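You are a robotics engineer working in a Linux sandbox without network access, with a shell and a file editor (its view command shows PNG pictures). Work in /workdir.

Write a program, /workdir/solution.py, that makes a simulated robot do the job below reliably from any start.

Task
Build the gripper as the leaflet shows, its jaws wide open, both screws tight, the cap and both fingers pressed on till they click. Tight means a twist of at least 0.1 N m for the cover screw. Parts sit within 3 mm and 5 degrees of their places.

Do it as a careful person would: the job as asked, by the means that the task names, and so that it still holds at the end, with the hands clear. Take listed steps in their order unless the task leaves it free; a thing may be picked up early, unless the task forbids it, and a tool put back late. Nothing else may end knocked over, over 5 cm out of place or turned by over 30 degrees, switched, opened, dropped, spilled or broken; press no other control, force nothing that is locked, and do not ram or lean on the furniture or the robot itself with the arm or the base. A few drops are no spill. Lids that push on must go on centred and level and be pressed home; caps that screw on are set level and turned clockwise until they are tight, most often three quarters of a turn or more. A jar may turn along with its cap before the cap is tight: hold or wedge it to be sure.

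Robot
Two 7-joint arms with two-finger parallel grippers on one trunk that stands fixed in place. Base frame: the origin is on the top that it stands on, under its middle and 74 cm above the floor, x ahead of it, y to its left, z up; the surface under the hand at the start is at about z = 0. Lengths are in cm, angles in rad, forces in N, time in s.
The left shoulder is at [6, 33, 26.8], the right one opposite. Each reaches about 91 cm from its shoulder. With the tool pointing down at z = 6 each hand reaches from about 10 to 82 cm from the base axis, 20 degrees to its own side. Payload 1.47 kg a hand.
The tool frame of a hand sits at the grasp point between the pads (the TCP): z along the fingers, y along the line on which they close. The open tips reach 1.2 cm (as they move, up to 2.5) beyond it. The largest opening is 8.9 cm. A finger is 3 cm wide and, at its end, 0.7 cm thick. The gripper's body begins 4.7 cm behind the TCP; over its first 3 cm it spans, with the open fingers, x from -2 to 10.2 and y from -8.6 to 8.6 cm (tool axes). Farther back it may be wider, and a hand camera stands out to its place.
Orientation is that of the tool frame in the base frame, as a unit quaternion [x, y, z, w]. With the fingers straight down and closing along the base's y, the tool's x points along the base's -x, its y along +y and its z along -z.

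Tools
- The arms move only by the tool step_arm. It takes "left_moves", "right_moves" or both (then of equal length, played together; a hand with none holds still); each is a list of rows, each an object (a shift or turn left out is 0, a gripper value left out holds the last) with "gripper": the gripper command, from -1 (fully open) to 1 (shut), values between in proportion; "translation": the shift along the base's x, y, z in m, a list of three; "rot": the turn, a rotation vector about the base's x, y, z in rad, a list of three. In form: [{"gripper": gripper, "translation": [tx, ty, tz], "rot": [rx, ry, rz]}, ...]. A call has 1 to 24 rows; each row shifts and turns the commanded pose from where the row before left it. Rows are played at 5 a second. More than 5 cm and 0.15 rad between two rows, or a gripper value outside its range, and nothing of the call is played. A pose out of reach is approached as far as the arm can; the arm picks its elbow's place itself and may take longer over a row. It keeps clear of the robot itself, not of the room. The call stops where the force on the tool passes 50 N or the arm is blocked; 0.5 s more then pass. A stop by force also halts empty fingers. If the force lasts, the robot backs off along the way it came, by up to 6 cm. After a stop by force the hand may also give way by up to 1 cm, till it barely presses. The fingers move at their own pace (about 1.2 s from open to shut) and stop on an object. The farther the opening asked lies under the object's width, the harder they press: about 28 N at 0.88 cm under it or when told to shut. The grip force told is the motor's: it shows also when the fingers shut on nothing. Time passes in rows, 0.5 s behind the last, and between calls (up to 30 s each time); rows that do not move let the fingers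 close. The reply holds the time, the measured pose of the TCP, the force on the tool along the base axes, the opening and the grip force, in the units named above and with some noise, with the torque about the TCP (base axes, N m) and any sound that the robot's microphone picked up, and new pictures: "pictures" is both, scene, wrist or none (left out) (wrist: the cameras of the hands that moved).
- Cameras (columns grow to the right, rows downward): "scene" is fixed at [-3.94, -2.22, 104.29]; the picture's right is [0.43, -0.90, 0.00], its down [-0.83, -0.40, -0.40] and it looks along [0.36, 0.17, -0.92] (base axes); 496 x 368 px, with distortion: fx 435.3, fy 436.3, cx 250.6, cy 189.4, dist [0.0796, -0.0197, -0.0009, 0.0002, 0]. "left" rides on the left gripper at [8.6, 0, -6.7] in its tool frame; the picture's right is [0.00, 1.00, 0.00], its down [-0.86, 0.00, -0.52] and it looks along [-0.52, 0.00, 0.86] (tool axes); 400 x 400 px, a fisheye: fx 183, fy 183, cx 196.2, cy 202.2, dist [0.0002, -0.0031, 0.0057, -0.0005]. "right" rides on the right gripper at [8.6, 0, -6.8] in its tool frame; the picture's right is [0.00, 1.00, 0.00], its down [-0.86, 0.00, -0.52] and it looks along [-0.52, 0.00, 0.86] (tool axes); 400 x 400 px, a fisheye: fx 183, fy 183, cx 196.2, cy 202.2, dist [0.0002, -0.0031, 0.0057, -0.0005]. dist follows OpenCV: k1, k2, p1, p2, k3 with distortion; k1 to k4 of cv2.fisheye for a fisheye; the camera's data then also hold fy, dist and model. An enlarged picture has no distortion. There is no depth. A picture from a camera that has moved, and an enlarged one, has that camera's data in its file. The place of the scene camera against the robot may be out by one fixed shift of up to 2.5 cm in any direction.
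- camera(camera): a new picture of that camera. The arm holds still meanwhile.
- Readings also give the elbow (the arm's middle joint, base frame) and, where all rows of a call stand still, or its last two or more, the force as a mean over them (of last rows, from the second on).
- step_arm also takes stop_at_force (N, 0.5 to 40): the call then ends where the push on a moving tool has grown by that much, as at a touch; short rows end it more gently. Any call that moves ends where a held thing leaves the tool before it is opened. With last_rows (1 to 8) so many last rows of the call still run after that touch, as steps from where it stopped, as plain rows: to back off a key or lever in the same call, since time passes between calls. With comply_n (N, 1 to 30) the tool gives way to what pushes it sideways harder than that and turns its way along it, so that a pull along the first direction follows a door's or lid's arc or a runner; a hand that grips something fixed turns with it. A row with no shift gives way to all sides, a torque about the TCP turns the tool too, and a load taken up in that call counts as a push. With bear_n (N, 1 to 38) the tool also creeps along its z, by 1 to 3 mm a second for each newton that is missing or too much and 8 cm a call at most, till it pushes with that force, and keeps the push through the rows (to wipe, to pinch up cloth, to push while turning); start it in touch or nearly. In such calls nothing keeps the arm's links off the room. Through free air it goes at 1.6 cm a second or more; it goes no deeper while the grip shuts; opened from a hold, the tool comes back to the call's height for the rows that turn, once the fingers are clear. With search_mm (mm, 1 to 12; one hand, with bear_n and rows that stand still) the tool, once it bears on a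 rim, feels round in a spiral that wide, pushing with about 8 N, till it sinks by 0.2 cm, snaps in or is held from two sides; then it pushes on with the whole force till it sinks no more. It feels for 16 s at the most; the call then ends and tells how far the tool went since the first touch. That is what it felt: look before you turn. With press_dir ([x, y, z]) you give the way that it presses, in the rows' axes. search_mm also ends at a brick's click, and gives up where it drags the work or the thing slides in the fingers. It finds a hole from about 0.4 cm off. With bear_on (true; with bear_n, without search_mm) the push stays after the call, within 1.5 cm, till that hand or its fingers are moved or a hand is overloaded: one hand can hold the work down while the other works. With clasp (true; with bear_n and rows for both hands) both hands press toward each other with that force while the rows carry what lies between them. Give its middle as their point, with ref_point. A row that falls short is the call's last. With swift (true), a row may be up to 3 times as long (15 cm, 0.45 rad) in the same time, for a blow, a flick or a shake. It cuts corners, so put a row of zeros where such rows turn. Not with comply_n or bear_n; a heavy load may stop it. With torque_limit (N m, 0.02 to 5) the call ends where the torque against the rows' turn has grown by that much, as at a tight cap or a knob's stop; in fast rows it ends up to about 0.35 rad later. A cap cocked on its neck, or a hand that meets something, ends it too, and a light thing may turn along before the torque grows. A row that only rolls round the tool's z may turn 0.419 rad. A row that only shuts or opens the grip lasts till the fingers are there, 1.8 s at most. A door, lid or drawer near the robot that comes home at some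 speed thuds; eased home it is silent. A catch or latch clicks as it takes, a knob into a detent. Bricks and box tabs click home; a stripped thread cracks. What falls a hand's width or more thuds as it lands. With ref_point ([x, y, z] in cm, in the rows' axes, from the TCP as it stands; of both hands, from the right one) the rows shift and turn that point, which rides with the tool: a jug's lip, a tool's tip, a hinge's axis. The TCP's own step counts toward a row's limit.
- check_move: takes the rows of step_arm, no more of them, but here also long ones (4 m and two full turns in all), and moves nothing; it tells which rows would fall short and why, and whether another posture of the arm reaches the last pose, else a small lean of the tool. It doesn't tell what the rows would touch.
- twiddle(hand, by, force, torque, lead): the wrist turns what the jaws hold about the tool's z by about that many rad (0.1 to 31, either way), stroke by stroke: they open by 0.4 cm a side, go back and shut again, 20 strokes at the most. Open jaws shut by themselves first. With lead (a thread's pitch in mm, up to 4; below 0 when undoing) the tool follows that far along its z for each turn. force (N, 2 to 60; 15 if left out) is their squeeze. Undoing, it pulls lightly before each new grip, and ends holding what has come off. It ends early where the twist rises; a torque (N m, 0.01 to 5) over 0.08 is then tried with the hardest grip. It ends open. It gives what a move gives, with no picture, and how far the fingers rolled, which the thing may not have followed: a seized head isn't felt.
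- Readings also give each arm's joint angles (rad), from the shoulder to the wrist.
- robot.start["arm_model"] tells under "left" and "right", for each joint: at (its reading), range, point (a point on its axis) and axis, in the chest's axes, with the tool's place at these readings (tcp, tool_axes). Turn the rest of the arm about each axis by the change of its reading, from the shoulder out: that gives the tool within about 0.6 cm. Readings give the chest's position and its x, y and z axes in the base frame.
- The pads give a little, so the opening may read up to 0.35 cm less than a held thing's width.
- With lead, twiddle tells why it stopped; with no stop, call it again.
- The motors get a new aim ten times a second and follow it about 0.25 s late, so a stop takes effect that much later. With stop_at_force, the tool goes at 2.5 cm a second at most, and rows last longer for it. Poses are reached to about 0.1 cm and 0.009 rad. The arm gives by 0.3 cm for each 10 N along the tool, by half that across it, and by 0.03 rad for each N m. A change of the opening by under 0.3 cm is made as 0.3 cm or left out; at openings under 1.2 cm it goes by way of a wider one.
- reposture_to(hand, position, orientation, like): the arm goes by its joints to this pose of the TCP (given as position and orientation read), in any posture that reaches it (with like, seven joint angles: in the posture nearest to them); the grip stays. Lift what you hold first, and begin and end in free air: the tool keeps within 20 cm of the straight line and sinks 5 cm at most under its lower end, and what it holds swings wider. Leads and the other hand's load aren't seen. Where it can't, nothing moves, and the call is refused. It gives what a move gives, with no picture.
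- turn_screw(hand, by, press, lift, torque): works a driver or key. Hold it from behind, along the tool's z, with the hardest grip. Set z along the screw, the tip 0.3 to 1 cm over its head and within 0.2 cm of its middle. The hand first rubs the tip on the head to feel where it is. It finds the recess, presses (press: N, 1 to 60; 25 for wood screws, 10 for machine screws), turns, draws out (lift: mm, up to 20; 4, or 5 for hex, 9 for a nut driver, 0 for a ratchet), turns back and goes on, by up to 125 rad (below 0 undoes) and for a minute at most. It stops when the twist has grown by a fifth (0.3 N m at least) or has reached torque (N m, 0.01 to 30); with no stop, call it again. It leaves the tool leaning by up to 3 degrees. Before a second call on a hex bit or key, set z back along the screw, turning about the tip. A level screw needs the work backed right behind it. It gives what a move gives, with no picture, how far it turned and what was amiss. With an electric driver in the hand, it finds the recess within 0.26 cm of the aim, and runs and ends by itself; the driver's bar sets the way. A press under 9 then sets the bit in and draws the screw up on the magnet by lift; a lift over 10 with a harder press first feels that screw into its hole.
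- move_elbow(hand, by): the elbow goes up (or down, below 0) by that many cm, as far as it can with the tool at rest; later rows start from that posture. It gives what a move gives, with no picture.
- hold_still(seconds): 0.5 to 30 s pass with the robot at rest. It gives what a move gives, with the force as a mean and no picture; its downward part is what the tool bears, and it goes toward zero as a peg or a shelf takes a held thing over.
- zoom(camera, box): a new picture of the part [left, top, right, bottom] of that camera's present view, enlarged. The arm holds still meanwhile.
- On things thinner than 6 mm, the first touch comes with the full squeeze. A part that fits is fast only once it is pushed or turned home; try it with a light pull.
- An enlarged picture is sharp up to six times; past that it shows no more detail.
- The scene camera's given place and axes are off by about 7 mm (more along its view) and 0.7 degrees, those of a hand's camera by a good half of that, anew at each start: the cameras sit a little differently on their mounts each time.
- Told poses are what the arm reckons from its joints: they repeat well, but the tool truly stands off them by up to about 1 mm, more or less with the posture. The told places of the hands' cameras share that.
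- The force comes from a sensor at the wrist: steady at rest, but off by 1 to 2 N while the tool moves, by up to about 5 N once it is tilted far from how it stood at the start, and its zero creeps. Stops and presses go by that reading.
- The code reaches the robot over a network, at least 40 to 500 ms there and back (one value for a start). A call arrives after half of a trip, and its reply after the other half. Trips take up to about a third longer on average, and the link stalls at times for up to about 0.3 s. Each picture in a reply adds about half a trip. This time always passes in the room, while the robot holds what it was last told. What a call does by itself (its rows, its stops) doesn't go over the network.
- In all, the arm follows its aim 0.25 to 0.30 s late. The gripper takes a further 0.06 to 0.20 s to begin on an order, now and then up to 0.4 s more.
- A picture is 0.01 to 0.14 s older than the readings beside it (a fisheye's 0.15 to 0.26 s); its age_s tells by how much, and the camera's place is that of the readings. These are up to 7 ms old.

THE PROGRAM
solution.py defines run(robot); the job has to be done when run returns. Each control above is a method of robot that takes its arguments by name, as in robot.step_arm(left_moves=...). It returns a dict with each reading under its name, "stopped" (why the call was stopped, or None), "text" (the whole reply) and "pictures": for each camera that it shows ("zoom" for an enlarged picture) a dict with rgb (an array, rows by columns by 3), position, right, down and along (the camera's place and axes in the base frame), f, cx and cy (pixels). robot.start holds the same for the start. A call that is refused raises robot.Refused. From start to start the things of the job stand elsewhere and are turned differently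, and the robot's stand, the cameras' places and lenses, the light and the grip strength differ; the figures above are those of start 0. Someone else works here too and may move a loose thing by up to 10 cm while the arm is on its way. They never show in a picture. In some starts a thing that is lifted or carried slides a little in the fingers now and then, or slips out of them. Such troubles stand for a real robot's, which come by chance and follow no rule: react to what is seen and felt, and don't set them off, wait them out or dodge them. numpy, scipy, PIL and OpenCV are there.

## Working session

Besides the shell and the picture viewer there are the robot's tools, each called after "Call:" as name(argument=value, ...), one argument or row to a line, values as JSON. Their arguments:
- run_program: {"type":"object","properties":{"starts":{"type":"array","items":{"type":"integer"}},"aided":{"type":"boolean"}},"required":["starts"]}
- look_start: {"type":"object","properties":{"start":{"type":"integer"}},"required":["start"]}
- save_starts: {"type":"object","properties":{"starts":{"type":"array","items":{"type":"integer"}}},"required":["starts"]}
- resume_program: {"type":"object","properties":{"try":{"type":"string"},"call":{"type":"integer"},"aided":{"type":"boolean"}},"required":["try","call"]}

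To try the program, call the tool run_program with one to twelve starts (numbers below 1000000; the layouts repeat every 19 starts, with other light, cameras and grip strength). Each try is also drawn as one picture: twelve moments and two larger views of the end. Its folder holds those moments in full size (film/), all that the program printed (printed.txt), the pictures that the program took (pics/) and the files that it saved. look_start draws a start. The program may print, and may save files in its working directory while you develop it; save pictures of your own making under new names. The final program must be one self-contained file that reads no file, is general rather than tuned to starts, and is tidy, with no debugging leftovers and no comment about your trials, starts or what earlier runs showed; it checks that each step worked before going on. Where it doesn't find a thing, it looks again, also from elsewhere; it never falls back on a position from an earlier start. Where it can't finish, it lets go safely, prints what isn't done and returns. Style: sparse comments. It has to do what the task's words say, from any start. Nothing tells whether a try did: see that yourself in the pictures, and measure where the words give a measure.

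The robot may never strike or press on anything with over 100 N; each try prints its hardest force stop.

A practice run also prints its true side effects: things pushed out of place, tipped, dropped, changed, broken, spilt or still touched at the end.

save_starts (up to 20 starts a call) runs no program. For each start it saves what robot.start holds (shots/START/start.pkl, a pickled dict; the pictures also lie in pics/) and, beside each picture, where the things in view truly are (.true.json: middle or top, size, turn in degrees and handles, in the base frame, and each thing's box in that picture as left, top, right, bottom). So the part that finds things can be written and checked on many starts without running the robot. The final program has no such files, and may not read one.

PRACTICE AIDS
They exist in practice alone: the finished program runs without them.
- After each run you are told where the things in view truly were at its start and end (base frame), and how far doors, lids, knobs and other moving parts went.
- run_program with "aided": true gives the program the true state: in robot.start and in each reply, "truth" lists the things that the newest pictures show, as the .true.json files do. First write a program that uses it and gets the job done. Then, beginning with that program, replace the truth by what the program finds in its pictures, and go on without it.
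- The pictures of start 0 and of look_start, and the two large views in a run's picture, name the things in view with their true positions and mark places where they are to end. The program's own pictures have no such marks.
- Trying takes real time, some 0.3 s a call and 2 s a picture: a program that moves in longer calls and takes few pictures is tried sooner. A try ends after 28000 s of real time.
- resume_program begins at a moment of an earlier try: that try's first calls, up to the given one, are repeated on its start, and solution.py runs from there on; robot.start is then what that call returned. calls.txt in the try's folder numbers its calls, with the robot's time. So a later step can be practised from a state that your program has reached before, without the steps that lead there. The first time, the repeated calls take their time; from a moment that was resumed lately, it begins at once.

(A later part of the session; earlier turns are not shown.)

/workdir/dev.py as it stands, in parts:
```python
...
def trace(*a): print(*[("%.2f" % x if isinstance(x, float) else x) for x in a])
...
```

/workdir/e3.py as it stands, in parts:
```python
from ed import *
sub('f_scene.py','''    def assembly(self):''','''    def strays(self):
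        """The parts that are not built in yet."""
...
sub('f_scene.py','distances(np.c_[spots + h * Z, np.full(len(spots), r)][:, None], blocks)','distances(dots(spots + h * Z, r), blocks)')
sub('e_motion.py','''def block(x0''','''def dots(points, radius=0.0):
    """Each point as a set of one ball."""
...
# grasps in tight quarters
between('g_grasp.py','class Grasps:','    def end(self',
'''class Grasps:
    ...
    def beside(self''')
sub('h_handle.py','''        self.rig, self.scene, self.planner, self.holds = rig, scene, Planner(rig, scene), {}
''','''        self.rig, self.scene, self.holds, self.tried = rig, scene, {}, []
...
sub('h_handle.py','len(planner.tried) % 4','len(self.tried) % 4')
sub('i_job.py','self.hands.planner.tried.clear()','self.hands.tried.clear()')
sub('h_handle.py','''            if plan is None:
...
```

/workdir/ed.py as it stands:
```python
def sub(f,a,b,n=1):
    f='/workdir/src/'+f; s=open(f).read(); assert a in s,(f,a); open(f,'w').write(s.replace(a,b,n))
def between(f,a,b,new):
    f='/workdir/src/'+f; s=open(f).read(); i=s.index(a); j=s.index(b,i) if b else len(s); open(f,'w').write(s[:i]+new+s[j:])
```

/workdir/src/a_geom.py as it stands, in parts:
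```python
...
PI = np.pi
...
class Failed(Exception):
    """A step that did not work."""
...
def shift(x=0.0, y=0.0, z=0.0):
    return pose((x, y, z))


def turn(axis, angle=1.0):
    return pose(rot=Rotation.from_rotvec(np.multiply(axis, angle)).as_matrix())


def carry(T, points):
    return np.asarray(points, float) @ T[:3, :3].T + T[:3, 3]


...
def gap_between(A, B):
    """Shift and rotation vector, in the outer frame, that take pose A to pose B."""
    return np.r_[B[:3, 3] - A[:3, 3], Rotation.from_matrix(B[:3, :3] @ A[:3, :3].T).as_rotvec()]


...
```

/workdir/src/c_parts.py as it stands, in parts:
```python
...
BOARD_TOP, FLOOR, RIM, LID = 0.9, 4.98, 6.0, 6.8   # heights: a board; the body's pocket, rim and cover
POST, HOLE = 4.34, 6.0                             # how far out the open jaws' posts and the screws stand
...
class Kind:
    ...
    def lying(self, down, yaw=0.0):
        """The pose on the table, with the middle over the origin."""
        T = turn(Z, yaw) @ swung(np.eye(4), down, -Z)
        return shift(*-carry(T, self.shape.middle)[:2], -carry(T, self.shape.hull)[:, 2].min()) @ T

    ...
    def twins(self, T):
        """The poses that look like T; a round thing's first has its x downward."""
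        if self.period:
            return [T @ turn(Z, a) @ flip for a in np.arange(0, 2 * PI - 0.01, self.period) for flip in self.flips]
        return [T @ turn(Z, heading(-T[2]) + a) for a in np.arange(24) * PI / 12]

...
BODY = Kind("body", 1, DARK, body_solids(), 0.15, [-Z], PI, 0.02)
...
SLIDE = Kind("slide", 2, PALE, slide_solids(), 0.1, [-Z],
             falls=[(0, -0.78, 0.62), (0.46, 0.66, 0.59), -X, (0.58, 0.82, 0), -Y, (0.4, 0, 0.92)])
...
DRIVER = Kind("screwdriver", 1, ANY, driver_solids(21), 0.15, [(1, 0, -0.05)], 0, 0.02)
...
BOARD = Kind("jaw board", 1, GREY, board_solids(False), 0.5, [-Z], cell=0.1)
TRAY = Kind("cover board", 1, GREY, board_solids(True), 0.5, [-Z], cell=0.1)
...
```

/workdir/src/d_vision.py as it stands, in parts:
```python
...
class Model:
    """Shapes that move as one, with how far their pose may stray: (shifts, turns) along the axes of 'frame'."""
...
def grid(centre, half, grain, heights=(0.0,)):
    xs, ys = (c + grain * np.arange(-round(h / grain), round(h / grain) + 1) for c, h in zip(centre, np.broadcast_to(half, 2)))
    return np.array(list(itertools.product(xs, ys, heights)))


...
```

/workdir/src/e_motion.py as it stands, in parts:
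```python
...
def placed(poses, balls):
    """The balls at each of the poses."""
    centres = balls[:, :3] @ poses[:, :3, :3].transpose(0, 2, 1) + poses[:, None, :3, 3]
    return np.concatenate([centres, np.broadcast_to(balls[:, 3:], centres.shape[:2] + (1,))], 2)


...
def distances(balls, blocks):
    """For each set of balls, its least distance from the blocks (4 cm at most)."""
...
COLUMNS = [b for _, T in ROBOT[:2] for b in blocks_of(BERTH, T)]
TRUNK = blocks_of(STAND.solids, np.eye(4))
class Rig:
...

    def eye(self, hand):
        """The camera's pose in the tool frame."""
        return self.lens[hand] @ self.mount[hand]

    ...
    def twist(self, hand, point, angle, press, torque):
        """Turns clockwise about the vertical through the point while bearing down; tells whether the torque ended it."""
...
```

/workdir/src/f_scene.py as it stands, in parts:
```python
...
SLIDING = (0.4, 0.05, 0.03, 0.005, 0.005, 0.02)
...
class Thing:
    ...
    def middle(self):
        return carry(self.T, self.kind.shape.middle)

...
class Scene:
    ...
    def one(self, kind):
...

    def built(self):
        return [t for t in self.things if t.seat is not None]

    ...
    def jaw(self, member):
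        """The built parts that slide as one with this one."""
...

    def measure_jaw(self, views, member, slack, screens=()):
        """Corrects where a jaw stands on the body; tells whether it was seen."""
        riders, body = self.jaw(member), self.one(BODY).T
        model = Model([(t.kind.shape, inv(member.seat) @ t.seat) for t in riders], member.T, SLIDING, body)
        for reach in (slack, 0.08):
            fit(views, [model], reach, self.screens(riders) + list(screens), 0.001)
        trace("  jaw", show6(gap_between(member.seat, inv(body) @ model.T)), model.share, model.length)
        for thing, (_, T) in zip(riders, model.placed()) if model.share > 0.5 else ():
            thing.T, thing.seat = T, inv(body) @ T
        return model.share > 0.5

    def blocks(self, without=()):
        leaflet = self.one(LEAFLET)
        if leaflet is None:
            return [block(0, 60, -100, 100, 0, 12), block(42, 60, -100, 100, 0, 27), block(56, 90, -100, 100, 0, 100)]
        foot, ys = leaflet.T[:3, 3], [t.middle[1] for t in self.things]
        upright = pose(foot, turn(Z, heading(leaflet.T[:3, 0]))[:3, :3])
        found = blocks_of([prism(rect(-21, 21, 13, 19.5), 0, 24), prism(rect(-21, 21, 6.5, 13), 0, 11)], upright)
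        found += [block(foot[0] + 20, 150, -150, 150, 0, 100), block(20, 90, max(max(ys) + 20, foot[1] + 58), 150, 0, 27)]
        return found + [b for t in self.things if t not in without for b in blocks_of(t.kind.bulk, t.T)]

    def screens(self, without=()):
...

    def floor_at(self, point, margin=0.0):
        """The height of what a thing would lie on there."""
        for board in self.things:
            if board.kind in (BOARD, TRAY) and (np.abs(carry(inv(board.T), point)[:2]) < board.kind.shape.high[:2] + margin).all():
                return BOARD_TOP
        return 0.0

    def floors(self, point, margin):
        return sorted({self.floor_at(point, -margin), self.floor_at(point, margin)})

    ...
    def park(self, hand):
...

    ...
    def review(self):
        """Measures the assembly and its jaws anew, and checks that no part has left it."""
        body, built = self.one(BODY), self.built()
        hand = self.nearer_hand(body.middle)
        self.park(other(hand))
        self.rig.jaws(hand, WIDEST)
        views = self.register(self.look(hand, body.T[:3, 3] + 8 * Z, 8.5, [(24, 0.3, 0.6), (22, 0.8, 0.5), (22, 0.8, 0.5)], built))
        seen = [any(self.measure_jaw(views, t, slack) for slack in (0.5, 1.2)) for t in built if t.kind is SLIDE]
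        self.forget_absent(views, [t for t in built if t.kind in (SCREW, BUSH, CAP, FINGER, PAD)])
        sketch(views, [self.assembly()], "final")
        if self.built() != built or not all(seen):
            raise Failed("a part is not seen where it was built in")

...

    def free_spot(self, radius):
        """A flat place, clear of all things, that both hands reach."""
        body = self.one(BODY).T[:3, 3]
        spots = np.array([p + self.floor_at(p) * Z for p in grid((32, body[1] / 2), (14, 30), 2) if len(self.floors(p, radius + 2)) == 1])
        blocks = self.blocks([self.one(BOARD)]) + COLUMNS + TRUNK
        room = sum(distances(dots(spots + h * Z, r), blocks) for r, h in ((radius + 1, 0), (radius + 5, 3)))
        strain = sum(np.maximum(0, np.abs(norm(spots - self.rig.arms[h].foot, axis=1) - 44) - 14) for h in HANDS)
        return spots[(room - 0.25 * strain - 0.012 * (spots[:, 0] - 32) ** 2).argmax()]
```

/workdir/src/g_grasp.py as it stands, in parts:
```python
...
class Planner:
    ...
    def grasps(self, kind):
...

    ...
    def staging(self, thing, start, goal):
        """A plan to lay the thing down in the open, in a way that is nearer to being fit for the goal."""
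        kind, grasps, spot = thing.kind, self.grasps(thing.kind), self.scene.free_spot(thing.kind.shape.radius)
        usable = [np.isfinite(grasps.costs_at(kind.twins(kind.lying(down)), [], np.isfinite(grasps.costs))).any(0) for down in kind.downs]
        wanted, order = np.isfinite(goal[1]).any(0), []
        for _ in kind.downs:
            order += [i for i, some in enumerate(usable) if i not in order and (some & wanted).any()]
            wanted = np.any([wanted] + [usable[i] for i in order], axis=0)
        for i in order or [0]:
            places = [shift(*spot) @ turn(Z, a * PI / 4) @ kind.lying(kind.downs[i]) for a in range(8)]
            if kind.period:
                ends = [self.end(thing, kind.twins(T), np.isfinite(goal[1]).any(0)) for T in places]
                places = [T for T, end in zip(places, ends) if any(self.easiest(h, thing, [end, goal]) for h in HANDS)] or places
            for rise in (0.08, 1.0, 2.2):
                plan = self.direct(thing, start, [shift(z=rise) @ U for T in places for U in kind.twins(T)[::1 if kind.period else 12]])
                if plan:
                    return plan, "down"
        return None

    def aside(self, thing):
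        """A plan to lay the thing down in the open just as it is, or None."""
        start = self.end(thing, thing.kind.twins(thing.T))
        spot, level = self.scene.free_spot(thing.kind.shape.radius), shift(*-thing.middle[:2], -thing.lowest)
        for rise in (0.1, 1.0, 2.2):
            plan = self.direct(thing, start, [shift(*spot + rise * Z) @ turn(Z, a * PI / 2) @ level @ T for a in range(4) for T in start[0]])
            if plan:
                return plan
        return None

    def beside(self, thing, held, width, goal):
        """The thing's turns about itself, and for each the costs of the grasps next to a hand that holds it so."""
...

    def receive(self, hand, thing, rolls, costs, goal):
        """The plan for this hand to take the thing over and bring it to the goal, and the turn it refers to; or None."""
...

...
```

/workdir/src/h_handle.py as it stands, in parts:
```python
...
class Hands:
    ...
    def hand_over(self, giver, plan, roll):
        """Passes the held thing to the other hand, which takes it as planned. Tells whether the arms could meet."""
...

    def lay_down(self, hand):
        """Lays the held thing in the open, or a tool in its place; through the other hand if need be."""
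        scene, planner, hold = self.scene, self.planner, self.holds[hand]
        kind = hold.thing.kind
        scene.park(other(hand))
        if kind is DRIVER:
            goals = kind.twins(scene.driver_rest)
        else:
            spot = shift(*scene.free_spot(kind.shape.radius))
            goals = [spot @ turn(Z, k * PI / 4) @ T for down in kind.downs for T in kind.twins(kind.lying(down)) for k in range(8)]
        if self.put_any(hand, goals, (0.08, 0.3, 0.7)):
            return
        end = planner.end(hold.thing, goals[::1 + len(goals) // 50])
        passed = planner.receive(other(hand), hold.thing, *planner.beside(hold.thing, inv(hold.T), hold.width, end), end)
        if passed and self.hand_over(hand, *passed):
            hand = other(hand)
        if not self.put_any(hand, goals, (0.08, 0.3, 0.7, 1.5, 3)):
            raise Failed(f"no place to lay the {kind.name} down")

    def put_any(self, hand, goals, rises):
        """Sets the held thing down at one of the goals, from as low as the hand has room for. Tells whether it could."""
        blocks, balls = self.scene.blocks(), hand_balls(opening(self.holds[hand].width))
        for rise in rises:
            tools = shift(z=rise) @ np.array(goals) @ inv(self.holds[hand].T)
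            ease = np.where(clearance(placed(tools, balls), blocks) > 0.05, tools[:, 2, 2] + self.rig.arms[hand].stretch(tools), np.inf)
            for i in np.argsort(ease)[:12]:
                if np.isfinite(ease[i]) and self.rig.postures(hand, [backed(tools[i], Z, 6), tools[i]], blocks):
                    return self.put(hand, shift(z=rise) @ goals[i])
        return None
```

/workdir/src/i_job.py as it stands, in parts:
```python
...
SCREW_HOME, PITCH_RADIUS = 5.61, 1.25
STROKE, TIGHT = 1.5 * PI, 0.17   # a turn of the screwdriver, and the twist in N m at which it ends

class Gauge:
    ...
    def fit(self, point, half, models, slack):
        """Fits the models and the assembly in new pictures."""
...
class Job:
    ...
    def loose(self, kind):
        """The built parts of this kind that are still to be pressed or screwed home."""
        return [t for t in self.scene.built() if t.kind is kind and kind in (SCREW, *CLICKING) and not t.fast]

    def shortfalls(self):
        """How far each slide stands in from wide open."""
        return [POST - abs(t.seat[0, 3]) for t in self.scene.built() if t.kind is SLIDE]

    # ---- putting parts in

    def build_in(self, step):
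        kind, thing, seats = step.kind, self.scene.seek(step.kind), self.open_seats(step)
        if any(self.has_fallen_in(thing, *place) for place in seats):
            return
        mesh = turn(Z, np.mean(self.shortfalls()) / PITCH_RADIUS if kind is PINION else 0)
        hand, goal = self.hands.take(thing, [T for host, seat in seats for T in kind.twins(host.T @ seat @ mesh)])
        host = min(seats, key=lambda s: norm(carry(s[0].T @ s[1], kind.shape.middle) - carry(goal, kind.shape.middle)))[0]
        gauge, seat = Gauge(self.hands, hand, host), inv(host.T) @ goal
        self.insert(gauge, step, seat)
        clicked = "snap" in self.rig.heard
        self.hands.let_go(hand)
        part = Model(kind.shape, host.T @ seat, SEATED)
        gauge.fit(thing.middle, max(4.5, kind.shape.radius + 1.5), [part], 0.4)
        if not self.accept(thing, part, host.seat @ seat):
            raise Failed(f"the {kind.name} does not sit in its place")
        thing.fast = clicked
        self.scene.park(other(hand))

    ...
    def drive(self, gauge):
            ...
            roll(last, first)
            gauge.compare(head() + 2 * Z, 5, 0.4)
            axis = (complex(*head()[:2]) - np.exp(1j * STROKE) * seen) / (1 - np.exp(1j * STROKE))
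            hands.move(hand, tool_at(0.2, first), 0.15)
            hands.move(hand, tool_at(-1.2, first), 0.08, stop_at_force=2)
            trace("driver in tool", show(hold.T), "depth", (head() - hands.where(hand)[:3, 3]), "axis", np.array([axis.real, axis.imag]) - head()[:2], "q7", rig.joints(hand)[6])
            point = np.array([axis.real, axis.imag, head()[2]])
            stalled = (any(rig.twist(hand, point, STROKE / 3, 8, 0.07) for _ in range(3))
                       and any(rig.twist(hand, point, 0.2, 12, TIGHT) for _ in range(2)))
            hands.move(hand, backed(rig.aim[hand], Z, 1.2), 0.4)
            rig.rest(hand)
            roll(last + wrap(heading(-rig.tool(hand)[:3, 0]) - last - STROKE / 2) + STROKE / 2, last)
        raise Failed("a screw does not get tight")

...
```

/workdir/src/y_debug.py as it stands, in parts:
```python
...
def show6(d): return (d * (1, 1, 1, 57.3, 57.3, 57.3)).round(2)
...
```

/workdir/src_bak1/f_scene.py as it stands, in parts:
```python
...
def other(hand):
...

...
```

```bash
cd /workdir && cat t27.py && python3 t27.py runs/034_start* | cut -c1-220 | head -60
```

```text
import re,sys,glob
for d in sys.argv[1:]:
    blocks=open(d+'/replies.txt').read().split('== c')[1:]
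    def val(b,k):
        m=re.search(re.escape(k)+r': (\[.*?\])',b); return eval(m[1]) if m else None
    for i,b in enumerate(blocks):
        if "'torque_limit': 0.17" in b and 'torque_limit' not in blocks[i+1]:
            h='left' if 'left_moves' in b[:60] else 'right'
            out=[]
            p0=val(b,h+'_position')
            for bb in blocks[i:i+3]:
                p=val(bb,h+'_position'); f=val(bb,h+'_wrist_force'); t=val(bb,h+'_torque')
                out.append('d(%.2f %.2f %.2f) Fz %.1f Tz %.2f'%(p[0]-p0[0],p[1]-p0[1],p[2]-p0[2],f[2],t[2]))
            print(d[9:],b[:4].strip(),' | '.join(out), 'STOP' if 'torque' in b[200:].split('stopped')[-1] and 'stopped' in b else '')
start21 498 d(0.00 0.00 0.00) Fz 0.5 Tz 0.05 | d(0.00 0.05 1.22) Fz -0.7 Tz -0.01 | d(-0.02 0.05 1.20) Fz -0.8 Tz -0.01 STOP
start21 607 d(0.00 0.00 0.00) Fz 0.2 Tz 0.05 | d(-0.01 0.01 1.27) Fz -1.3 Tz -0.03 | d(-0.01 0.00 1.22) Fz -1.2 Tz -0.03 STOP
start23 505 d(0.00 0.00 0.00) Fz 1.0 Tz 0.08 | d(-0.03 0.02 1.16) Fz -0.2 Tz 0.00 | d(-0.03 0.03 1.16) Fz -0.1 Tz 0.00 STOP
start23 611 d(0.00 0.00 0.00) Fz 0.8 Tz 0.06 | d(-0.03 0.04 1.23) Fz -0.5 Tz 0.00 | d(-0.04 0.02 1.20) Fz -0.5 Tz 0.00 STOP
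start25 545 d(0.00 0.00 0.00) Fz 0.7 Tz 0.07 | d(-0.01 0.08 1.20) Fz 0.2 Tz -0.01 | d(-0.03 0.08 1.16) Fz 0.1 Tz -0.02 STOP
start25 651 d(0.00 0.00 0.00) Fz 11.4 Tz 0.29 | d(-0.23 0.23 0.05) Fz -5.7 Tz 0.03 | d(-0.19 0.19 0.39) Fz -0.5 Tz 0.00 
start25 730 d(0.00 0.00 0.00) Fz 1.0 Tz 0.06 | d(0.02 0.03 1.23) Fz -0.6 Tz -0.02 | d(0.01 0.03 1.19) Fz -0.5 Tz -0.03 STOP
start27 516 d(0.00 0.00 0.00) Fz 0.7 Tz 0.02 | d(0.00 0.01 1.25) Fz -0.7 Tz 0.00 | d(0.00 0.01 1.22) Fz -0.5 Tz -0.01 STOP
start27 624 d(0.00 0.00 0.00) Fz 0.7 Tz 0.04 | d(-0.07 0.01 1.24) Fz -1.0 Tz -0.03 | d(-0.06 -0.03 1.22) Fz -0.7 Tz -0.03 STOP
start29 492 d(0.00 0.00 0.00) Fz 0.7 Tz 0.02 | d(-0.01 -0.02 1.19) Fz -0.7 Tz 0.01 | d(-0.01 -0.02 1.16) Fz -0.5 Tz 0.00 STOP
start29 597 d(0.00 0.00 0.00) Fz 1.0 Tz 0.07 | d(0.01 0.01 1.22) Fz -0.7 Tz 0.00 | d(-0.01 0.01 1.18) Fz -0.7 Tz 0.00 STOP
start30 489 d(0.00 0.00 0.00) Fz 0.0 Tz 0.06 | d(-0.01 0.04 1.18) Fz -1.7 Tz -0.01 | d(-0.03 0.06 1.16) Fz -1.6 Tz -0.01 STOP
start30 596 d(0.00 0.00 0.00) Fz -0.2 Tz 0.05 | d(-0.04 -0.04 1.19) Fz -1.6 Tz -0.01 | d(-0.04 -0.05 1.16) Fz -1.4 Tz -0.01 STOP
start31 1140 d(0.00 0.00 0.00) Fz 12.0 Tz 0.28 | d(-0.04 -0.25 -0.02) Fz -7.8 Tz 0.07 | d(-0.11 -0.17 5.42) Fz -0.9 Tz 0.01 
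start31 1226 d(0.00 0.00 0.00) Fz 0.6 Tz 0.04 | d(-0.02 -0.01 1.22) Fz -0.7 Tz -0.03 | d(-0.03 -0.01 1.19) Fz -0.6 Tz -0.03 STOP
start31 1334 d(0.00 0.00 0.00) Fz 10.0 Tz 0.20 | d(-0.08 0.18 0.13) Fz -9.2 Tz 0.13 | d(-0.12 0.07 5.50) Fz -1.2 Tz -0.03 
start31 1430 d(0.00 0.00 0.00) Fz 0.5 Tz 0.11 | d(-0.01 0.01 1.20) Fz -1.2 Tz 0.02 | d(0.02 -0.02 1.16) Fz -1.2 Tz 0.02 STOP
```

```bash
cd /workdir && grep -n "twist\|RETRY\|height" runs/034_start25/trace.txt | cut -c1-200 | head -70
```

```text
109:c274 v91 t403 cpu54 RETRY the screw had to be laid down first
140:c356 v113 t524 cpu65 RETRY the screw had to be laid down first
178:c461 v138 t689 cpu78 height [  6.02  -0.     6.05 153.35   0.11] [0.44 0.54 0.54 0.77]
184:c468 v140 t710 cpu78   twist 1.57 dz -0.01 [-0.4  1.1  7. ] [ 0.23 -0.12  0.  ] q7 0.74 2.92
185:c469 v140 t715 cpu78   twist 1.57 dz -0.05 [-0.5  1.5  8.7] [ 0.06 -0.01 -0.02] q7 -0.79 2.92
186:c470 v140 t720 cpu78   twist 1.57 dz -0.02 [-0.3  1.2  8.2] [ 0.24 -0.08 -0.03] q7 -2.30 2.92
190:c476 v142 t724 cpu79 height [  6.02  -0.     5.99 153.35   0.14] [0.44 0.54 0.75 0.77]
196:c483 v144 t744 cpu80   twist 1.56 dz -0.16 [-1.1  1.8  8.4] [ 0.26  0.16 -0.01] q7 0.71 2.92
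197:c484 v144 t750 cpu80   twist 1.58 dz -0.03 [-0.2  1.5  8. ] [ 0.14 -0.08  0.01] q7 -0.80 2.92
198:c485 v144 t755 cpu80   twist 1.57 dz -0.06 [1.2 0.8 7. ] [-0.01  0.07  0.  ] q7 -2.32 2.92
202:c491 v146 t759 cpu80 height [  6.02  -0.     5.92 153.35   0.16] [0.5  0.55 0.77 0.62]
208:c498 v148 t779 cpu81   twist 1.57 dz -0.05 [-0.2  1.4  7.3] [ 0.18  0.   -0.01] q7 0.70 2.92
209:c499 v148 t785 cpu81   twist 1.57 dz -0.03 [0.9 1.2 8.4] [ 0.14 -0.04 -0.01] q7 -0.83 2.96
210:c500 v148 t790 cpu81   twist 1.57 dz 0.00 [0.1 0.9 8.5] [ 0.14 -0.05 -0.02] q7 -2.35 2.96
214:c506 v150 t794 cpu81 height [  6.02   0.     5.85 153.35   0.15] [0.6  0.74 0.77 0.55]
220:c513 v152 t814 cpu82   twist 1.57 dz -0.18 [-1.5  1.2  7. ] [0.3  0.09 0.  ] q7 0.68 2.96
221:c514 v152 t819 cpu82   twist 1.57 dz -0.01 [-0.1  0.9  7.9] [ 0.15 -0.02  0.  ] q7 -0.84 2.96
222:c515 v152 t825 cpu82   twist 1.57 dz -0.02 [-0.3  0.4  8.4] [0.01 0.   0.  ] q7 -2.36 2.96
226:c521 v154 t828 cpu83 height [  6.02  -0.     5.76 153.35   0.19] [0.61 0.77 0.57 0.54]
232:c528 v156 t849 cpu83   twist 1.57 dz -0.05 [-0.8  0.6  7.9] [0.17 0.07 0.  ] q7 0.67 2.96
233:c529 v156 t854 cpu83   twist 1.57 dz -0.02 [-0.4  0.5  7.4] [ 0.   -0.01 -0.02] q7 -0.87 2.96
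234:c530 v156 t860 cpu83   twist 1.57 dz -0.03 [-0.6  0.5  8.9] [ 0.29  0.07 -0.03] q7 -2.37 2.96
238:c536 v158 t863 cpu84 height [  6.02   0.     5.68 153.35   0.26] [0.77 0.77 0.52 0.58]
244:c543 v160 t884 cpu84   twist 1.56 dz -0.02 [0.  1.4 7.1] [ 0.22 -0.03  0.  ] q7 0.67 2.96
246:c544 v160 t886 cpu84   twist 0.47 dz 0.00 [ 0.  -0.1  0.7] [ 0.01 -0.02 -0.01] q7 0.21 2.96
248:c545 v160 t894 cpu84   twist 0.18 dz 0.01 [-0.8 -0.2  0.7] [ 0.04 -0.13  0.07] q7 0.03 2.96
252:c551 v162 t902 cpu85 height [  6.02   0.     5.66 153.35   0.3 ] [0.79 0.79 0.56 0.58]
261:c566 v167 t924 cpu87 height [-5.98  0.03  6.05 27.8   0.17] [0.49 0.58 0.58 0.81]
267:c573 v169 t945 cpu88   twist 1.57 dz -0.02 [-0.4  0.7  7.2] [ 0.18 -0.01  0.01] q7 0.84 2.96
268:c574 v169 t950 cpu88   twist 1.57 dz -0.03 [-0.7  0.   6.6] [0.02 0.03 0.01] q7 -0.81 2.96
269:c575 v169 t956 cpu88   twist 1.57 dz -0.05 [-0.5  1.1  7.9] [ 0.24 -0.1   0.  ] q7 -2.37 2.96
273:c581 v171 t960 cpu89 height [-5.99  0.02  5.98 27.8   0.03] [0.51 0.5  0.8  0.8 ]
279:c588 v173 t979 cpu89   twist 1.57 dz -0.02 [-1.2  0.7  7.6] [0.18 0.09 0.  ] q7 0.83 2.96
280:c589 v173 t985 cpu89   twist 1.57 dz -0.03 [-0.6 -0.4  6.1] [-0.01 -0.1  -0.01] q7 -0.83 2.96
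281:c590 v173 t990 cpu89   twist 1.57 dz -0.03 [-0.7  0.5  6.4] [ 0.15 -0.14  0.  ] q7 -2.37 2.96
285:c596 v175 t994 cpu90 height [-5.99  0.02  5.91 27.8   0.17] [0.54 0.59 0.8  0.78]
291:c603 v177 t1014 cpu90   twist 1.57 dz -0.03 [-0.9  0.1  5.6] [0.15 0.13 0.  ] q7 0.83 2.96
292:c604 v177 t1020 cpu90   twist 1.57 dz -0.03 [-0.2  0.3  7.8] [ 0.03 -0.11 -0.01] q7 -0.84 2.96
293:c605 v177 t1025 cpu90   twist 1.58 dz -0.05 [-0.8  0.8  7.1] [ 0.07 -0.1   0.  ] q7 -2.38 2.96
297:c611 v179 t1029 cpu91 height [-5.99  0.01  5.84 27.8   0.27] [0.55 0.8  0.81 0.46]
303:c618 v181 t1049 cpu92   twist 1.57 dz -0.01 [-1.   0.8  4.8] [0.05 0.18 0.  ] q7 0.85 2.96
304:c619 v181 t1055 cpu92   twist 1.57 dz -0.07 [-1.3  0.1  7.4] [0.02 0.06 0.01] q7 -0.86 2.96
305:c620 v181 t1060 cpu92   twist 1.57 dz 0.00 [-1.6  0.6  7.3] [ 0.08  0.06 -0.01] q7 -2.38 2.96
309:c626 v183 t1064 cpu92 height [-5.99  0.01  5.76 27.8   0.35] [0.63 0.82 0.76 0.51]
315:c633 v185 t1085 cpu93   twist 1.57 dz -0.02 [-1.6  0.7  7.2] [ 0.23 -0.02  0.  ] q7 0.85 2.96
316:c634 v185 t1090 cpu93   twist 1.57 dz -0.05 [-1.1  0.2  8. ] [ 0.08 -0.07  0.01] q7 -0.87 2.96
317:c635 v185 t1096 cpu93   twist 1.57 dz -0.01 [-0.9  0.4  6.5] [-0.06 -0.01  0.  ] q7 -2.39 2.96
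321:c641 v187 t1100 cpu94 height [-5.99  0.01  5.68 27.8   0.45] [0.78 0.78 0.48 0.45]
327:c648 v189 t1120 cpu94   twist 1.57 dz -0.03 [-1.1  1.1  7.2] [ 0.12 -0.05  0.  ] q7 0.87 2.96
329:c649 v189 t1123 cpu94   twist 0.40 dz -0.02 [-0.9  0.4  1.2] [-0.08 -0.18  0.03] q7 0.39 2.96
330:c650 v189 t1130 cpu94   twist 0.19 dz -0.01 [-0.8  0.3 10.6] [ 0.06 -0.12  0.14] q7 0.17 2.96
331:c651 v189 t1138 cpu94   twist 0.20 dz -0.01 [-1.   0.6 11.4] [-0.03 -0.15  0.29] q7 -0.06 2.96
332:c652 v189 t1139 cpu94 RETRY fell short
352:c722 v200 t1262 cpu105 height [-5.99  0.01  5.66 27.8   0.45] [0.78 0.78 0.48 0.48]
359:c729 v202 t1280 cpu106   twist 0.78 dz -0.09 [0.3 0.1 1. ] [-0.08 -0.03 -0.03] q7 1.57 2.92
361:c730 v202 t1282 cpu106   twist 0.05 dz -0.01 [-0.2  0.   1. ] [-0.01 -0.04  0.06] q7 1.52 2.92
365:c736 v204 t1292 cpu107 height [-5.99  0.02  5.65 27.8   0.47] [0.78 0.78 0.49 0.49]
440:c965 v281 t1623 cpu151 RETRY the finger had to be laid down first
514:c1310 v427 t2101 cpu270 RETRY no finger found
538:c1428 v476 t2301 cpu310 RETRY a thing left the jaws
548:c1457 v483 t2349 cpu320 RETRY the finger had to be laid down first
637:c1643 v529 t2655 cpu347 RETRY the jaws are not wide open
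654:c1680 v538 t2715 cpu353 RETRY the jaws are not wide open
671:c1717 v547 t2775 cpu360 RETRY the jaws are not wide open
688:c1754 v556 t2835 cpu367 RETRY the jaws are not wide open
709:c1804 v570 t2912 cpu378 RETRY the jaws are not wide open
726:c1841 v579 t2972 cpu385 RETRY the jaws are not wide open
743:c1878 v588 t3032 cpu392 RETRY the jaws are not wide open
760:c1915 v597 t3092 cpu398 RETRY the jaws are not wide open
781:c1967 v611 t3172 cpu408 RETRY the jaws are not wide open
```

```bash
cd /workdir && cat > e4.py <<'EOF'
from ed import *
# final twist
sub('e_motion.py','''    def eye(self, hand):''','''    def torque(self, hand):
        return self.state[hand + "_torque"][2]

    def eye(self, hand):''')
sub('i_job.py','any(rig.twist(hand, point, 0.2, 12, TIGHT) for _ in range(2)))','any(rig.twist(hand, point, 0.3, 12, max(0.03, TIGHT - rig.torque(hand))) for _ in range(2)))')
sub('i_job.py','STROKE, TIGHT = 1.5 * PI, 0.17','STROKE, TIGHT = 1.5 * PI, 0.2 ')
# floors and free places
between('f_scene.py','    def floor_at(','    def floors(','''    def floor_at(self, points, margin=0.0):
        """The height of what a thing would lie on there."""
        boards = [t for t in self.things if t.kind in (BOARD, TRAY)]
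        return BOARD_TOP * np.any([(np.abs(carry(inv(t.T), points)[..., :2]) < t.kind.shape.high[:2] + margin).all(-1) for t in boards], 0)

''')
between('f_scene.py','    def free_spot(',None,'''    def free_places(self, kind, lying):
        """That pose over the origin turned eight ways, each at a flat and clear spot that both hands reach."""
        spots, places, around = grid((32, self.one(BODY).T[1, 3] / 2), (14, 30), 2), [], [turn(Z, k * PI / 4) for k in range(8)]
        blocks = self.blocks([self.one(BOARD)]) + COLUMNS + TRUNK
        strain = sum(np.maximum(0, np.abs(norm(spots - arm.foot, axis=1) - 44) - 14) for arm in self.rig.arms.values())
        hull = carry(lying, kind.shape.hull) * (1, 1, 0)
        outline = np.array([share * hull[(hull @ R[:3, 0]).argmax()] for R in around for share in (1, 0.6, 0.2)])
        for R in around:
            points = spots[:, None] + carry(R, outline)
            floors = np.c_[self.floor_at(points, -2), self.floor_at(points, 2)]
            balls = np.dstack([points + floors[:, :1, None] * Z, np.ones(points.shape[:2])])
            room = distances(balls, blocks) + distances(balls + (0, 0, 3, 4), blocks) - 50 * np.ptp(floors, axis=1)
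            best = (room - 0.25 * strain - 0.012 * (spots[:, 0] - 32) ** 2).argmax()
            places.append(shift(*spots[best, :2], floors[best, 0]) @ R @ lying)
        return places
''')
sub('g_grasp.py','kind, grasps, spot = thing.kind, self.grasps(thing.kind), self.scene.free_spot(thing.kind.shape.radius)','kind, grasps = thing.kind, self.grasps(thing.kind)')
sub('g_grasp.py','places = [shift(*spot) @ turn(Z, a * PI / 4) @ kind.lying(kind.downs[i]) for a in range(8)]','places = self.scene.free_places(kind, kind.lying(kind.downs[i]))')
sub('g_grasp.py','''        spot, level = self.scene.free_spot(thing.kind.shape.radius), shift(*-thing.middle[:2], -thing.lowest)
''','''        places = self.scene.free_places(thing.kind, shift(*-thing.middle[:2], -thing.lowest) @ thing.T)[::2]
''')
sub('g_grasp.py','[shift(*spot + rise * Z) @ turn(Z, a * PI / 2) @ level @ T for a in range(4) for T in start[0]]','[shift(z=rise) @ U for T in places for U in thing.kind.twins(T)]')
between('h_handle.py','    def lay_down(','    def put_any(','''    def lay_down(self, hand):
        """Lays a tool in its place if that can be done, and anything else in the open."""
        scene, kind = self.scene, self.holds[hand].thing.kind
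        scene.park(other(hand))
        if kind is DRIVER and self.put_or_pass(hand, kind.twins(scene.driver_rest)):
            return
        hand = hand if hand in self.holds else other(hand)
        goals = [T for down in kind.downs for place in scene.free_places(kind, kind.lying(down)) for T in kind.twins(place)]
        if not (self.put_or_pass(hand, goals) or hand in self.holds and self.put_any(hand, goals, (1.5, 3))):
            raise Failed(f"no place to lay the {kind.name} down")

    def put_or_pass(self, hand, goals):
        """Sets the held thing down at one of the goals, through the other hand if need be. Tells whether it could."""
        planner, hold = self.planner, self.holds[hand]
        if self.put_any(hand, goals, (0.08, 0.3, 0.7)):
            return True
        end = planner.end(hold.thing, goals[::1 + len(goals) // 50])
        passed = planner.receive(other(hand), hold.thing, *planner.beside(hold.thing, inv(hold.T), hold.width, end), end)
        return passed and self.hand_over(hand, *passed) and self.put_any(other(hand), goals, (0.08, 0.3, 0.7, 1.5))

''')
# jaws
between('f_scene.py','    def measure_jaw(','    def blocks(','''    def measure_jaw(self, views, member, slack, screens=()):
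        """Corrects where a jaw stands on the body; tells whether it was seen."""
        riders, body, tries = self.jaw(member), self.one(BODY).T, []
        now = next(t.seat[0, 3] for t in riders if t.kind is SLIDE)
        for x in now, *np.sign(now) * (POST - 0.4 * np.arange(6)):
            tries.append(Model([(t.kind.shape, t.seat) for t in riders], body @ shift(x - now), SLIDING, body))
            for reach in (slack if x == now else 0.25, 0.08):
                fit(views, tries[-1:], reach, self.screens(riders) + list(screens), 0.001)
            if tries[0].share > 0.7:
                break
        model = max(tries, key=lambda m: m.gain + 0.04 * m.length * (m is tries[0]))
        trace("  jaw", show6(gap_between(body, model.T)), model.share, model.length, np.array([m.share for m in tries]))
        for thing, (_, T) in zip(riders, model.placed()) if model.share > 0.5 else ():
            thing.T, thing.seat = T, inv(body) @ T
        return model.share > 0.5

    def shortfalls(self):
        """How far each slide stands in from wide open."""
        return [POST - abs(t.seat[0, 3]) for t in self.built() if t.kind is SLIDE]

''')
sub('f_scene.py','seen = [any(self.measure_jaw(views, t, slack) for slack in (0.5, 1.2)) for t in built if t.kind is SLIDE]','seen = [self.measure_jaw(views, t, 0.5) for t in built if t.kind is SLIDE]')
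between('i_job.py','    def shortfalls(','    # ---- putting parts in','')
s=open('src/i_job.py').read().replace('self.shortfalls()','self.scene.shortfalls()'); open('src/i_job.py','w').write(s)
EOF
python3 e4.py && grep -h "verify slide" runs/034_*/trace.txt | cut -c1-120 && grep -h "  jaw" runs/034_start{23,29,30}/trace.txt | awk '{print $(NF-1), $NF}' | sort -n | awk '{printf "%s/%s ", $1,$2}' && cat dev.py && cat fits.py
```

```text
c120 v50 t221 cpu31 verify slide [-0.02 -0.01  0.02  0.2   0.18  0.06] 0.83 0.80 body [23.84  8.34  0.1  88.34  0.22]
c158 v62 t287 cpu35 verify slide [ 0.01 -0.01  0.04  0.44 -0.06  0.01] 0.79 0.77 body [23.87  8.34  0.11 88.    0.16]
c121 v50 t195 cpu37 verify slide [-0.04  0.02  0.03 -0.03 -0.22  0.01] 0.79 0.76 body [32.53 -3.08  0.06 77.91  0.06]
c191 v71 t306 cpu50 verify slide [ 0.   -0.01  0.03  0.15 -0.13 -0.38] 0.81 0.80 body [32.6  -3.04  0.06 77.9   0.06]
c123 v50 t175 cpu34 verify slide [ 0.03 -0.01  0.04  0.42 -0.14  0.04] 0.87 0.84 body [32.93 -0.41 -0.03 81.02  0.22]
c162 v62 t228 cpu37 verify slide [ 0.08 -0.02  0.04  0.08 -0.18 -0.06] 0.80 0.78 body [32.89 -0.36 -0.04 81.07  0.13]
c121 v50 t172 cpu35 verify slide [-0.03  0.01  0.04  0.02 -0.    0.05] 0.80 0.74 body [ 37.67 -22.32   0.09  88.38   0.0
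c179 v65 t257 cpu42 verify slide [-0.    0.02  0.03 -0.17  0.11 -0.22] 0.82 0.78 body [ 37.56 -22.25  -0.04  88.28   0.0
c118 v50 t178 cpu30 verify slide [-0.02 -0.03  0.    0.36 -0.48  0.13] 0.79 0.78 body [30.55 -2.35  0.07 87.29  0.22]
c158 v62 t237 cpu33 verify slide [ 0.02  0.01  0.04  0.19 -0.04 -0.09] 0.81 0.77 body [30.59 -2.33  0.1  87.2   0.44]
c119 v50 t172 cpu42 verify slide [ 0.02 -0.04  0.05 -0.19 -0.    0.05] 0.81 0.76 body [31.87  8.94  0.02 64.08  0.18]
c162 v62 t233 cpu48 verify slide [-0.04 -0.02  0.05 -0.15  0.01  0.07] 0.82 0.77 body [31.76  9.02 -0.08 64.1   0.23]
c114 v50 t182 cpu33 verify slide [-0.06 -0.   -0.    0.16 -0.27  0.2 ] 0.78 0.74 body [35.48 13.73  0.04 96.48  0.22]
c155 v62 t243 cpu38 verify slide [-0.02  0.01  0.02  0.6  -0.06  0.31] 0.78 0.72 body [35.54 13.71  0.08 96.46  0.43]
0.30/9.91 0.33/9.71 0.35/11.51 0.44/14.21 0.44/9.51 0.65/18.51 0.66/17.71 0.68/57.61 0.68/8.91 0.70/11.21 0.70/64.61 0.70/72.41 0.71/111.61 0.71/146.41 0.71/20.11 0.71/54.81 0.71/63.31 0.72/76.21 0.73/12.81 0.73/69.41 0.73/7.51 0.73/75.91 0.74/107.31 0.75/11.61 0.75/21.11 0.75/4.81 0.75/7.11 0.77/60.41 0.77/9.71 0.79/112.31 0.79/141.31 0.79/141.61 0.79/69.11 0.80/10.81 0.80/10.81 0.80/35.21 0.81/28.91 0.81/66.81 0.81/7.51 0.81/9.01 0.82/30.61 0.82/31.51 0.82/9.61 0.85/57.31 0.86/29.81 0.86/31.21 0.86/9.71 import glob,pickle,os,json
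for _f in sorted(glob.glob('/workdir/src/*.py')):
    exec(compile(open(_f).read(),_f,'exec'))
from mt import mont
np.set_printoptions(precision=3,suppress=True,linewidth=170)
def draw(view,items,scale=2,gam=0.7,screens=(),r=14):
    im=cv2.resize(view.rgb[...,::-1],None,fx=scale,fy=scale,interpolation=cv2.INTER_CUBIC)
    im=(255*(im/255.)**gam).astype(np.uint8)
    pts,tan,_=Model(list(items),np.eye(4),[1]*6).outline(view,list(screens)) if items else ([],0,0)
    if not len(pts): return im
    px,n=view.normals(pts,tan)
    miss,st,_=view.nearest_edges(px,n,0.8,2.0)
    for p,m,s in zip(px,miss,st):
        q=((p+0.5)*scale-0.5)*16
        cv2.circle(im,(int(q[0]),int(q[1])),r,(0,255,0) if s>0.5 and abs(m)<1.3 else (255,0,255),-1,cv2.LINE_AA,4)
    return im
def trace(*a): print(*[("%.2f" % x if isinstance(x, float) else x) for x in a])
def loadview(d,n,mount=None):
    m=pickle.load(open(f'{d}/views/{n:03d}.pkl','rb')); T=m['told']
    v=View(dict(rgb=cv2.imread(f'{d}/views/{n:03d}.jpg')[...,::-1].copy(),f=m['f'],cx=m['centre'][0],cy=m['centre'][1],position=T[:3,3],right=T[:3,0],down=T[:3,1],along=T[:3,2]),m['mount'] if mount is None else mount[m['hand']])
    v.hand=m['hand']; v.tools=m['tools'] if 'tools' in m else [(m['tool'],m['gap'])]
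    v.screens=ROBOT+[s for T,g in v.tools for s in hand_screens(T,g)]
    return v
def truth(i):
    seen={}
    for c in ['scene','left','right']:
        for t in json.load(open(f'/workdir/shots/{i%19}/pics/000_{c}.true.json'))['things']: seen[(t['name'],tuple(t['centre']))]=t
    return list(seen.values())
def show(T): return np.r_[T[:3,3],np.degrees(heading(T[:3,0])),np.degrees(angle_between(T[:3,2],Z))].round(2)
def loadall(d,mount=None): return [loadview(d,int(os.path.basename(f)[:3]),mount) for f in sorted(glob.glob(d+'/views/*.pkl'))]
def mosaic(views,s=4,z=0):
    xs=np.arange(80,-8,-1/s); ys=np.arange(80,-80,-1/s); YY,XX=np.meshgrid(ys,xs); P=np.dstack([XX,YY,0*XX+z])
    best=np.full(XX.shape,1e9); out=np.zeros(XX.shape+(3,),np.uint8)
    for v in views:
        uv=v.project(P).astype(np.float32); d=np.abs(uv-200).max(2); m=(d<best)&(d<200); best[m]=d[m]
        out[m]=cv2.remap(cv2.GaussianBlur(v.rgb,(0,0),0.3*12/s)[...,::-1],uv,None,cv2.INTER_LINEAR)[m]
    return out
# fits.py rundir [name|-] [first view] [last view] : overlays of saved fits
from dev import *
import sys
d=sys.argv[1]; name=sys.argv[2] if len(sys.argv)>2 else '-'; lo=int(sys.argv[3]) if len(sys.argv)>3 else 0; hi=int(sys.argv[4]) if len(sys.argv)>4 else 9999
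K={k.name:k for k in list(globals().values()) if isinstance(k,Kind)}
f=open(d+'/fits.pkl','rb'); ims=[]
sc=float(os.environ.get('S',1.25))
while True:
    try: r=pickle.load(f)
    except EOFError: break
    if name!='-' and r['name'] not in name.split(','): continue
    for n,drift in r['views']:
        if lo<=n<=hi:
            v=loadview(d,n); v.drift=drift
            im=draw(v,[] if os.environ.get('RAW') else [(K[k].shape,T) for m in r['models'] for k,T in m],sc,r=int(os.environ.get('R',11)))
            cv2.putText(im,'%d %s %s'%(n,r['name'],v.hand),(3,16),0,0.55,(0,255,255),1,cv2.LINE_AA); ims.append(im)
print(len(ims))
mont(ims[:int(os.environ.get('N',12))],'v/a.png',int(os.environ.get('C',4)),1)
```

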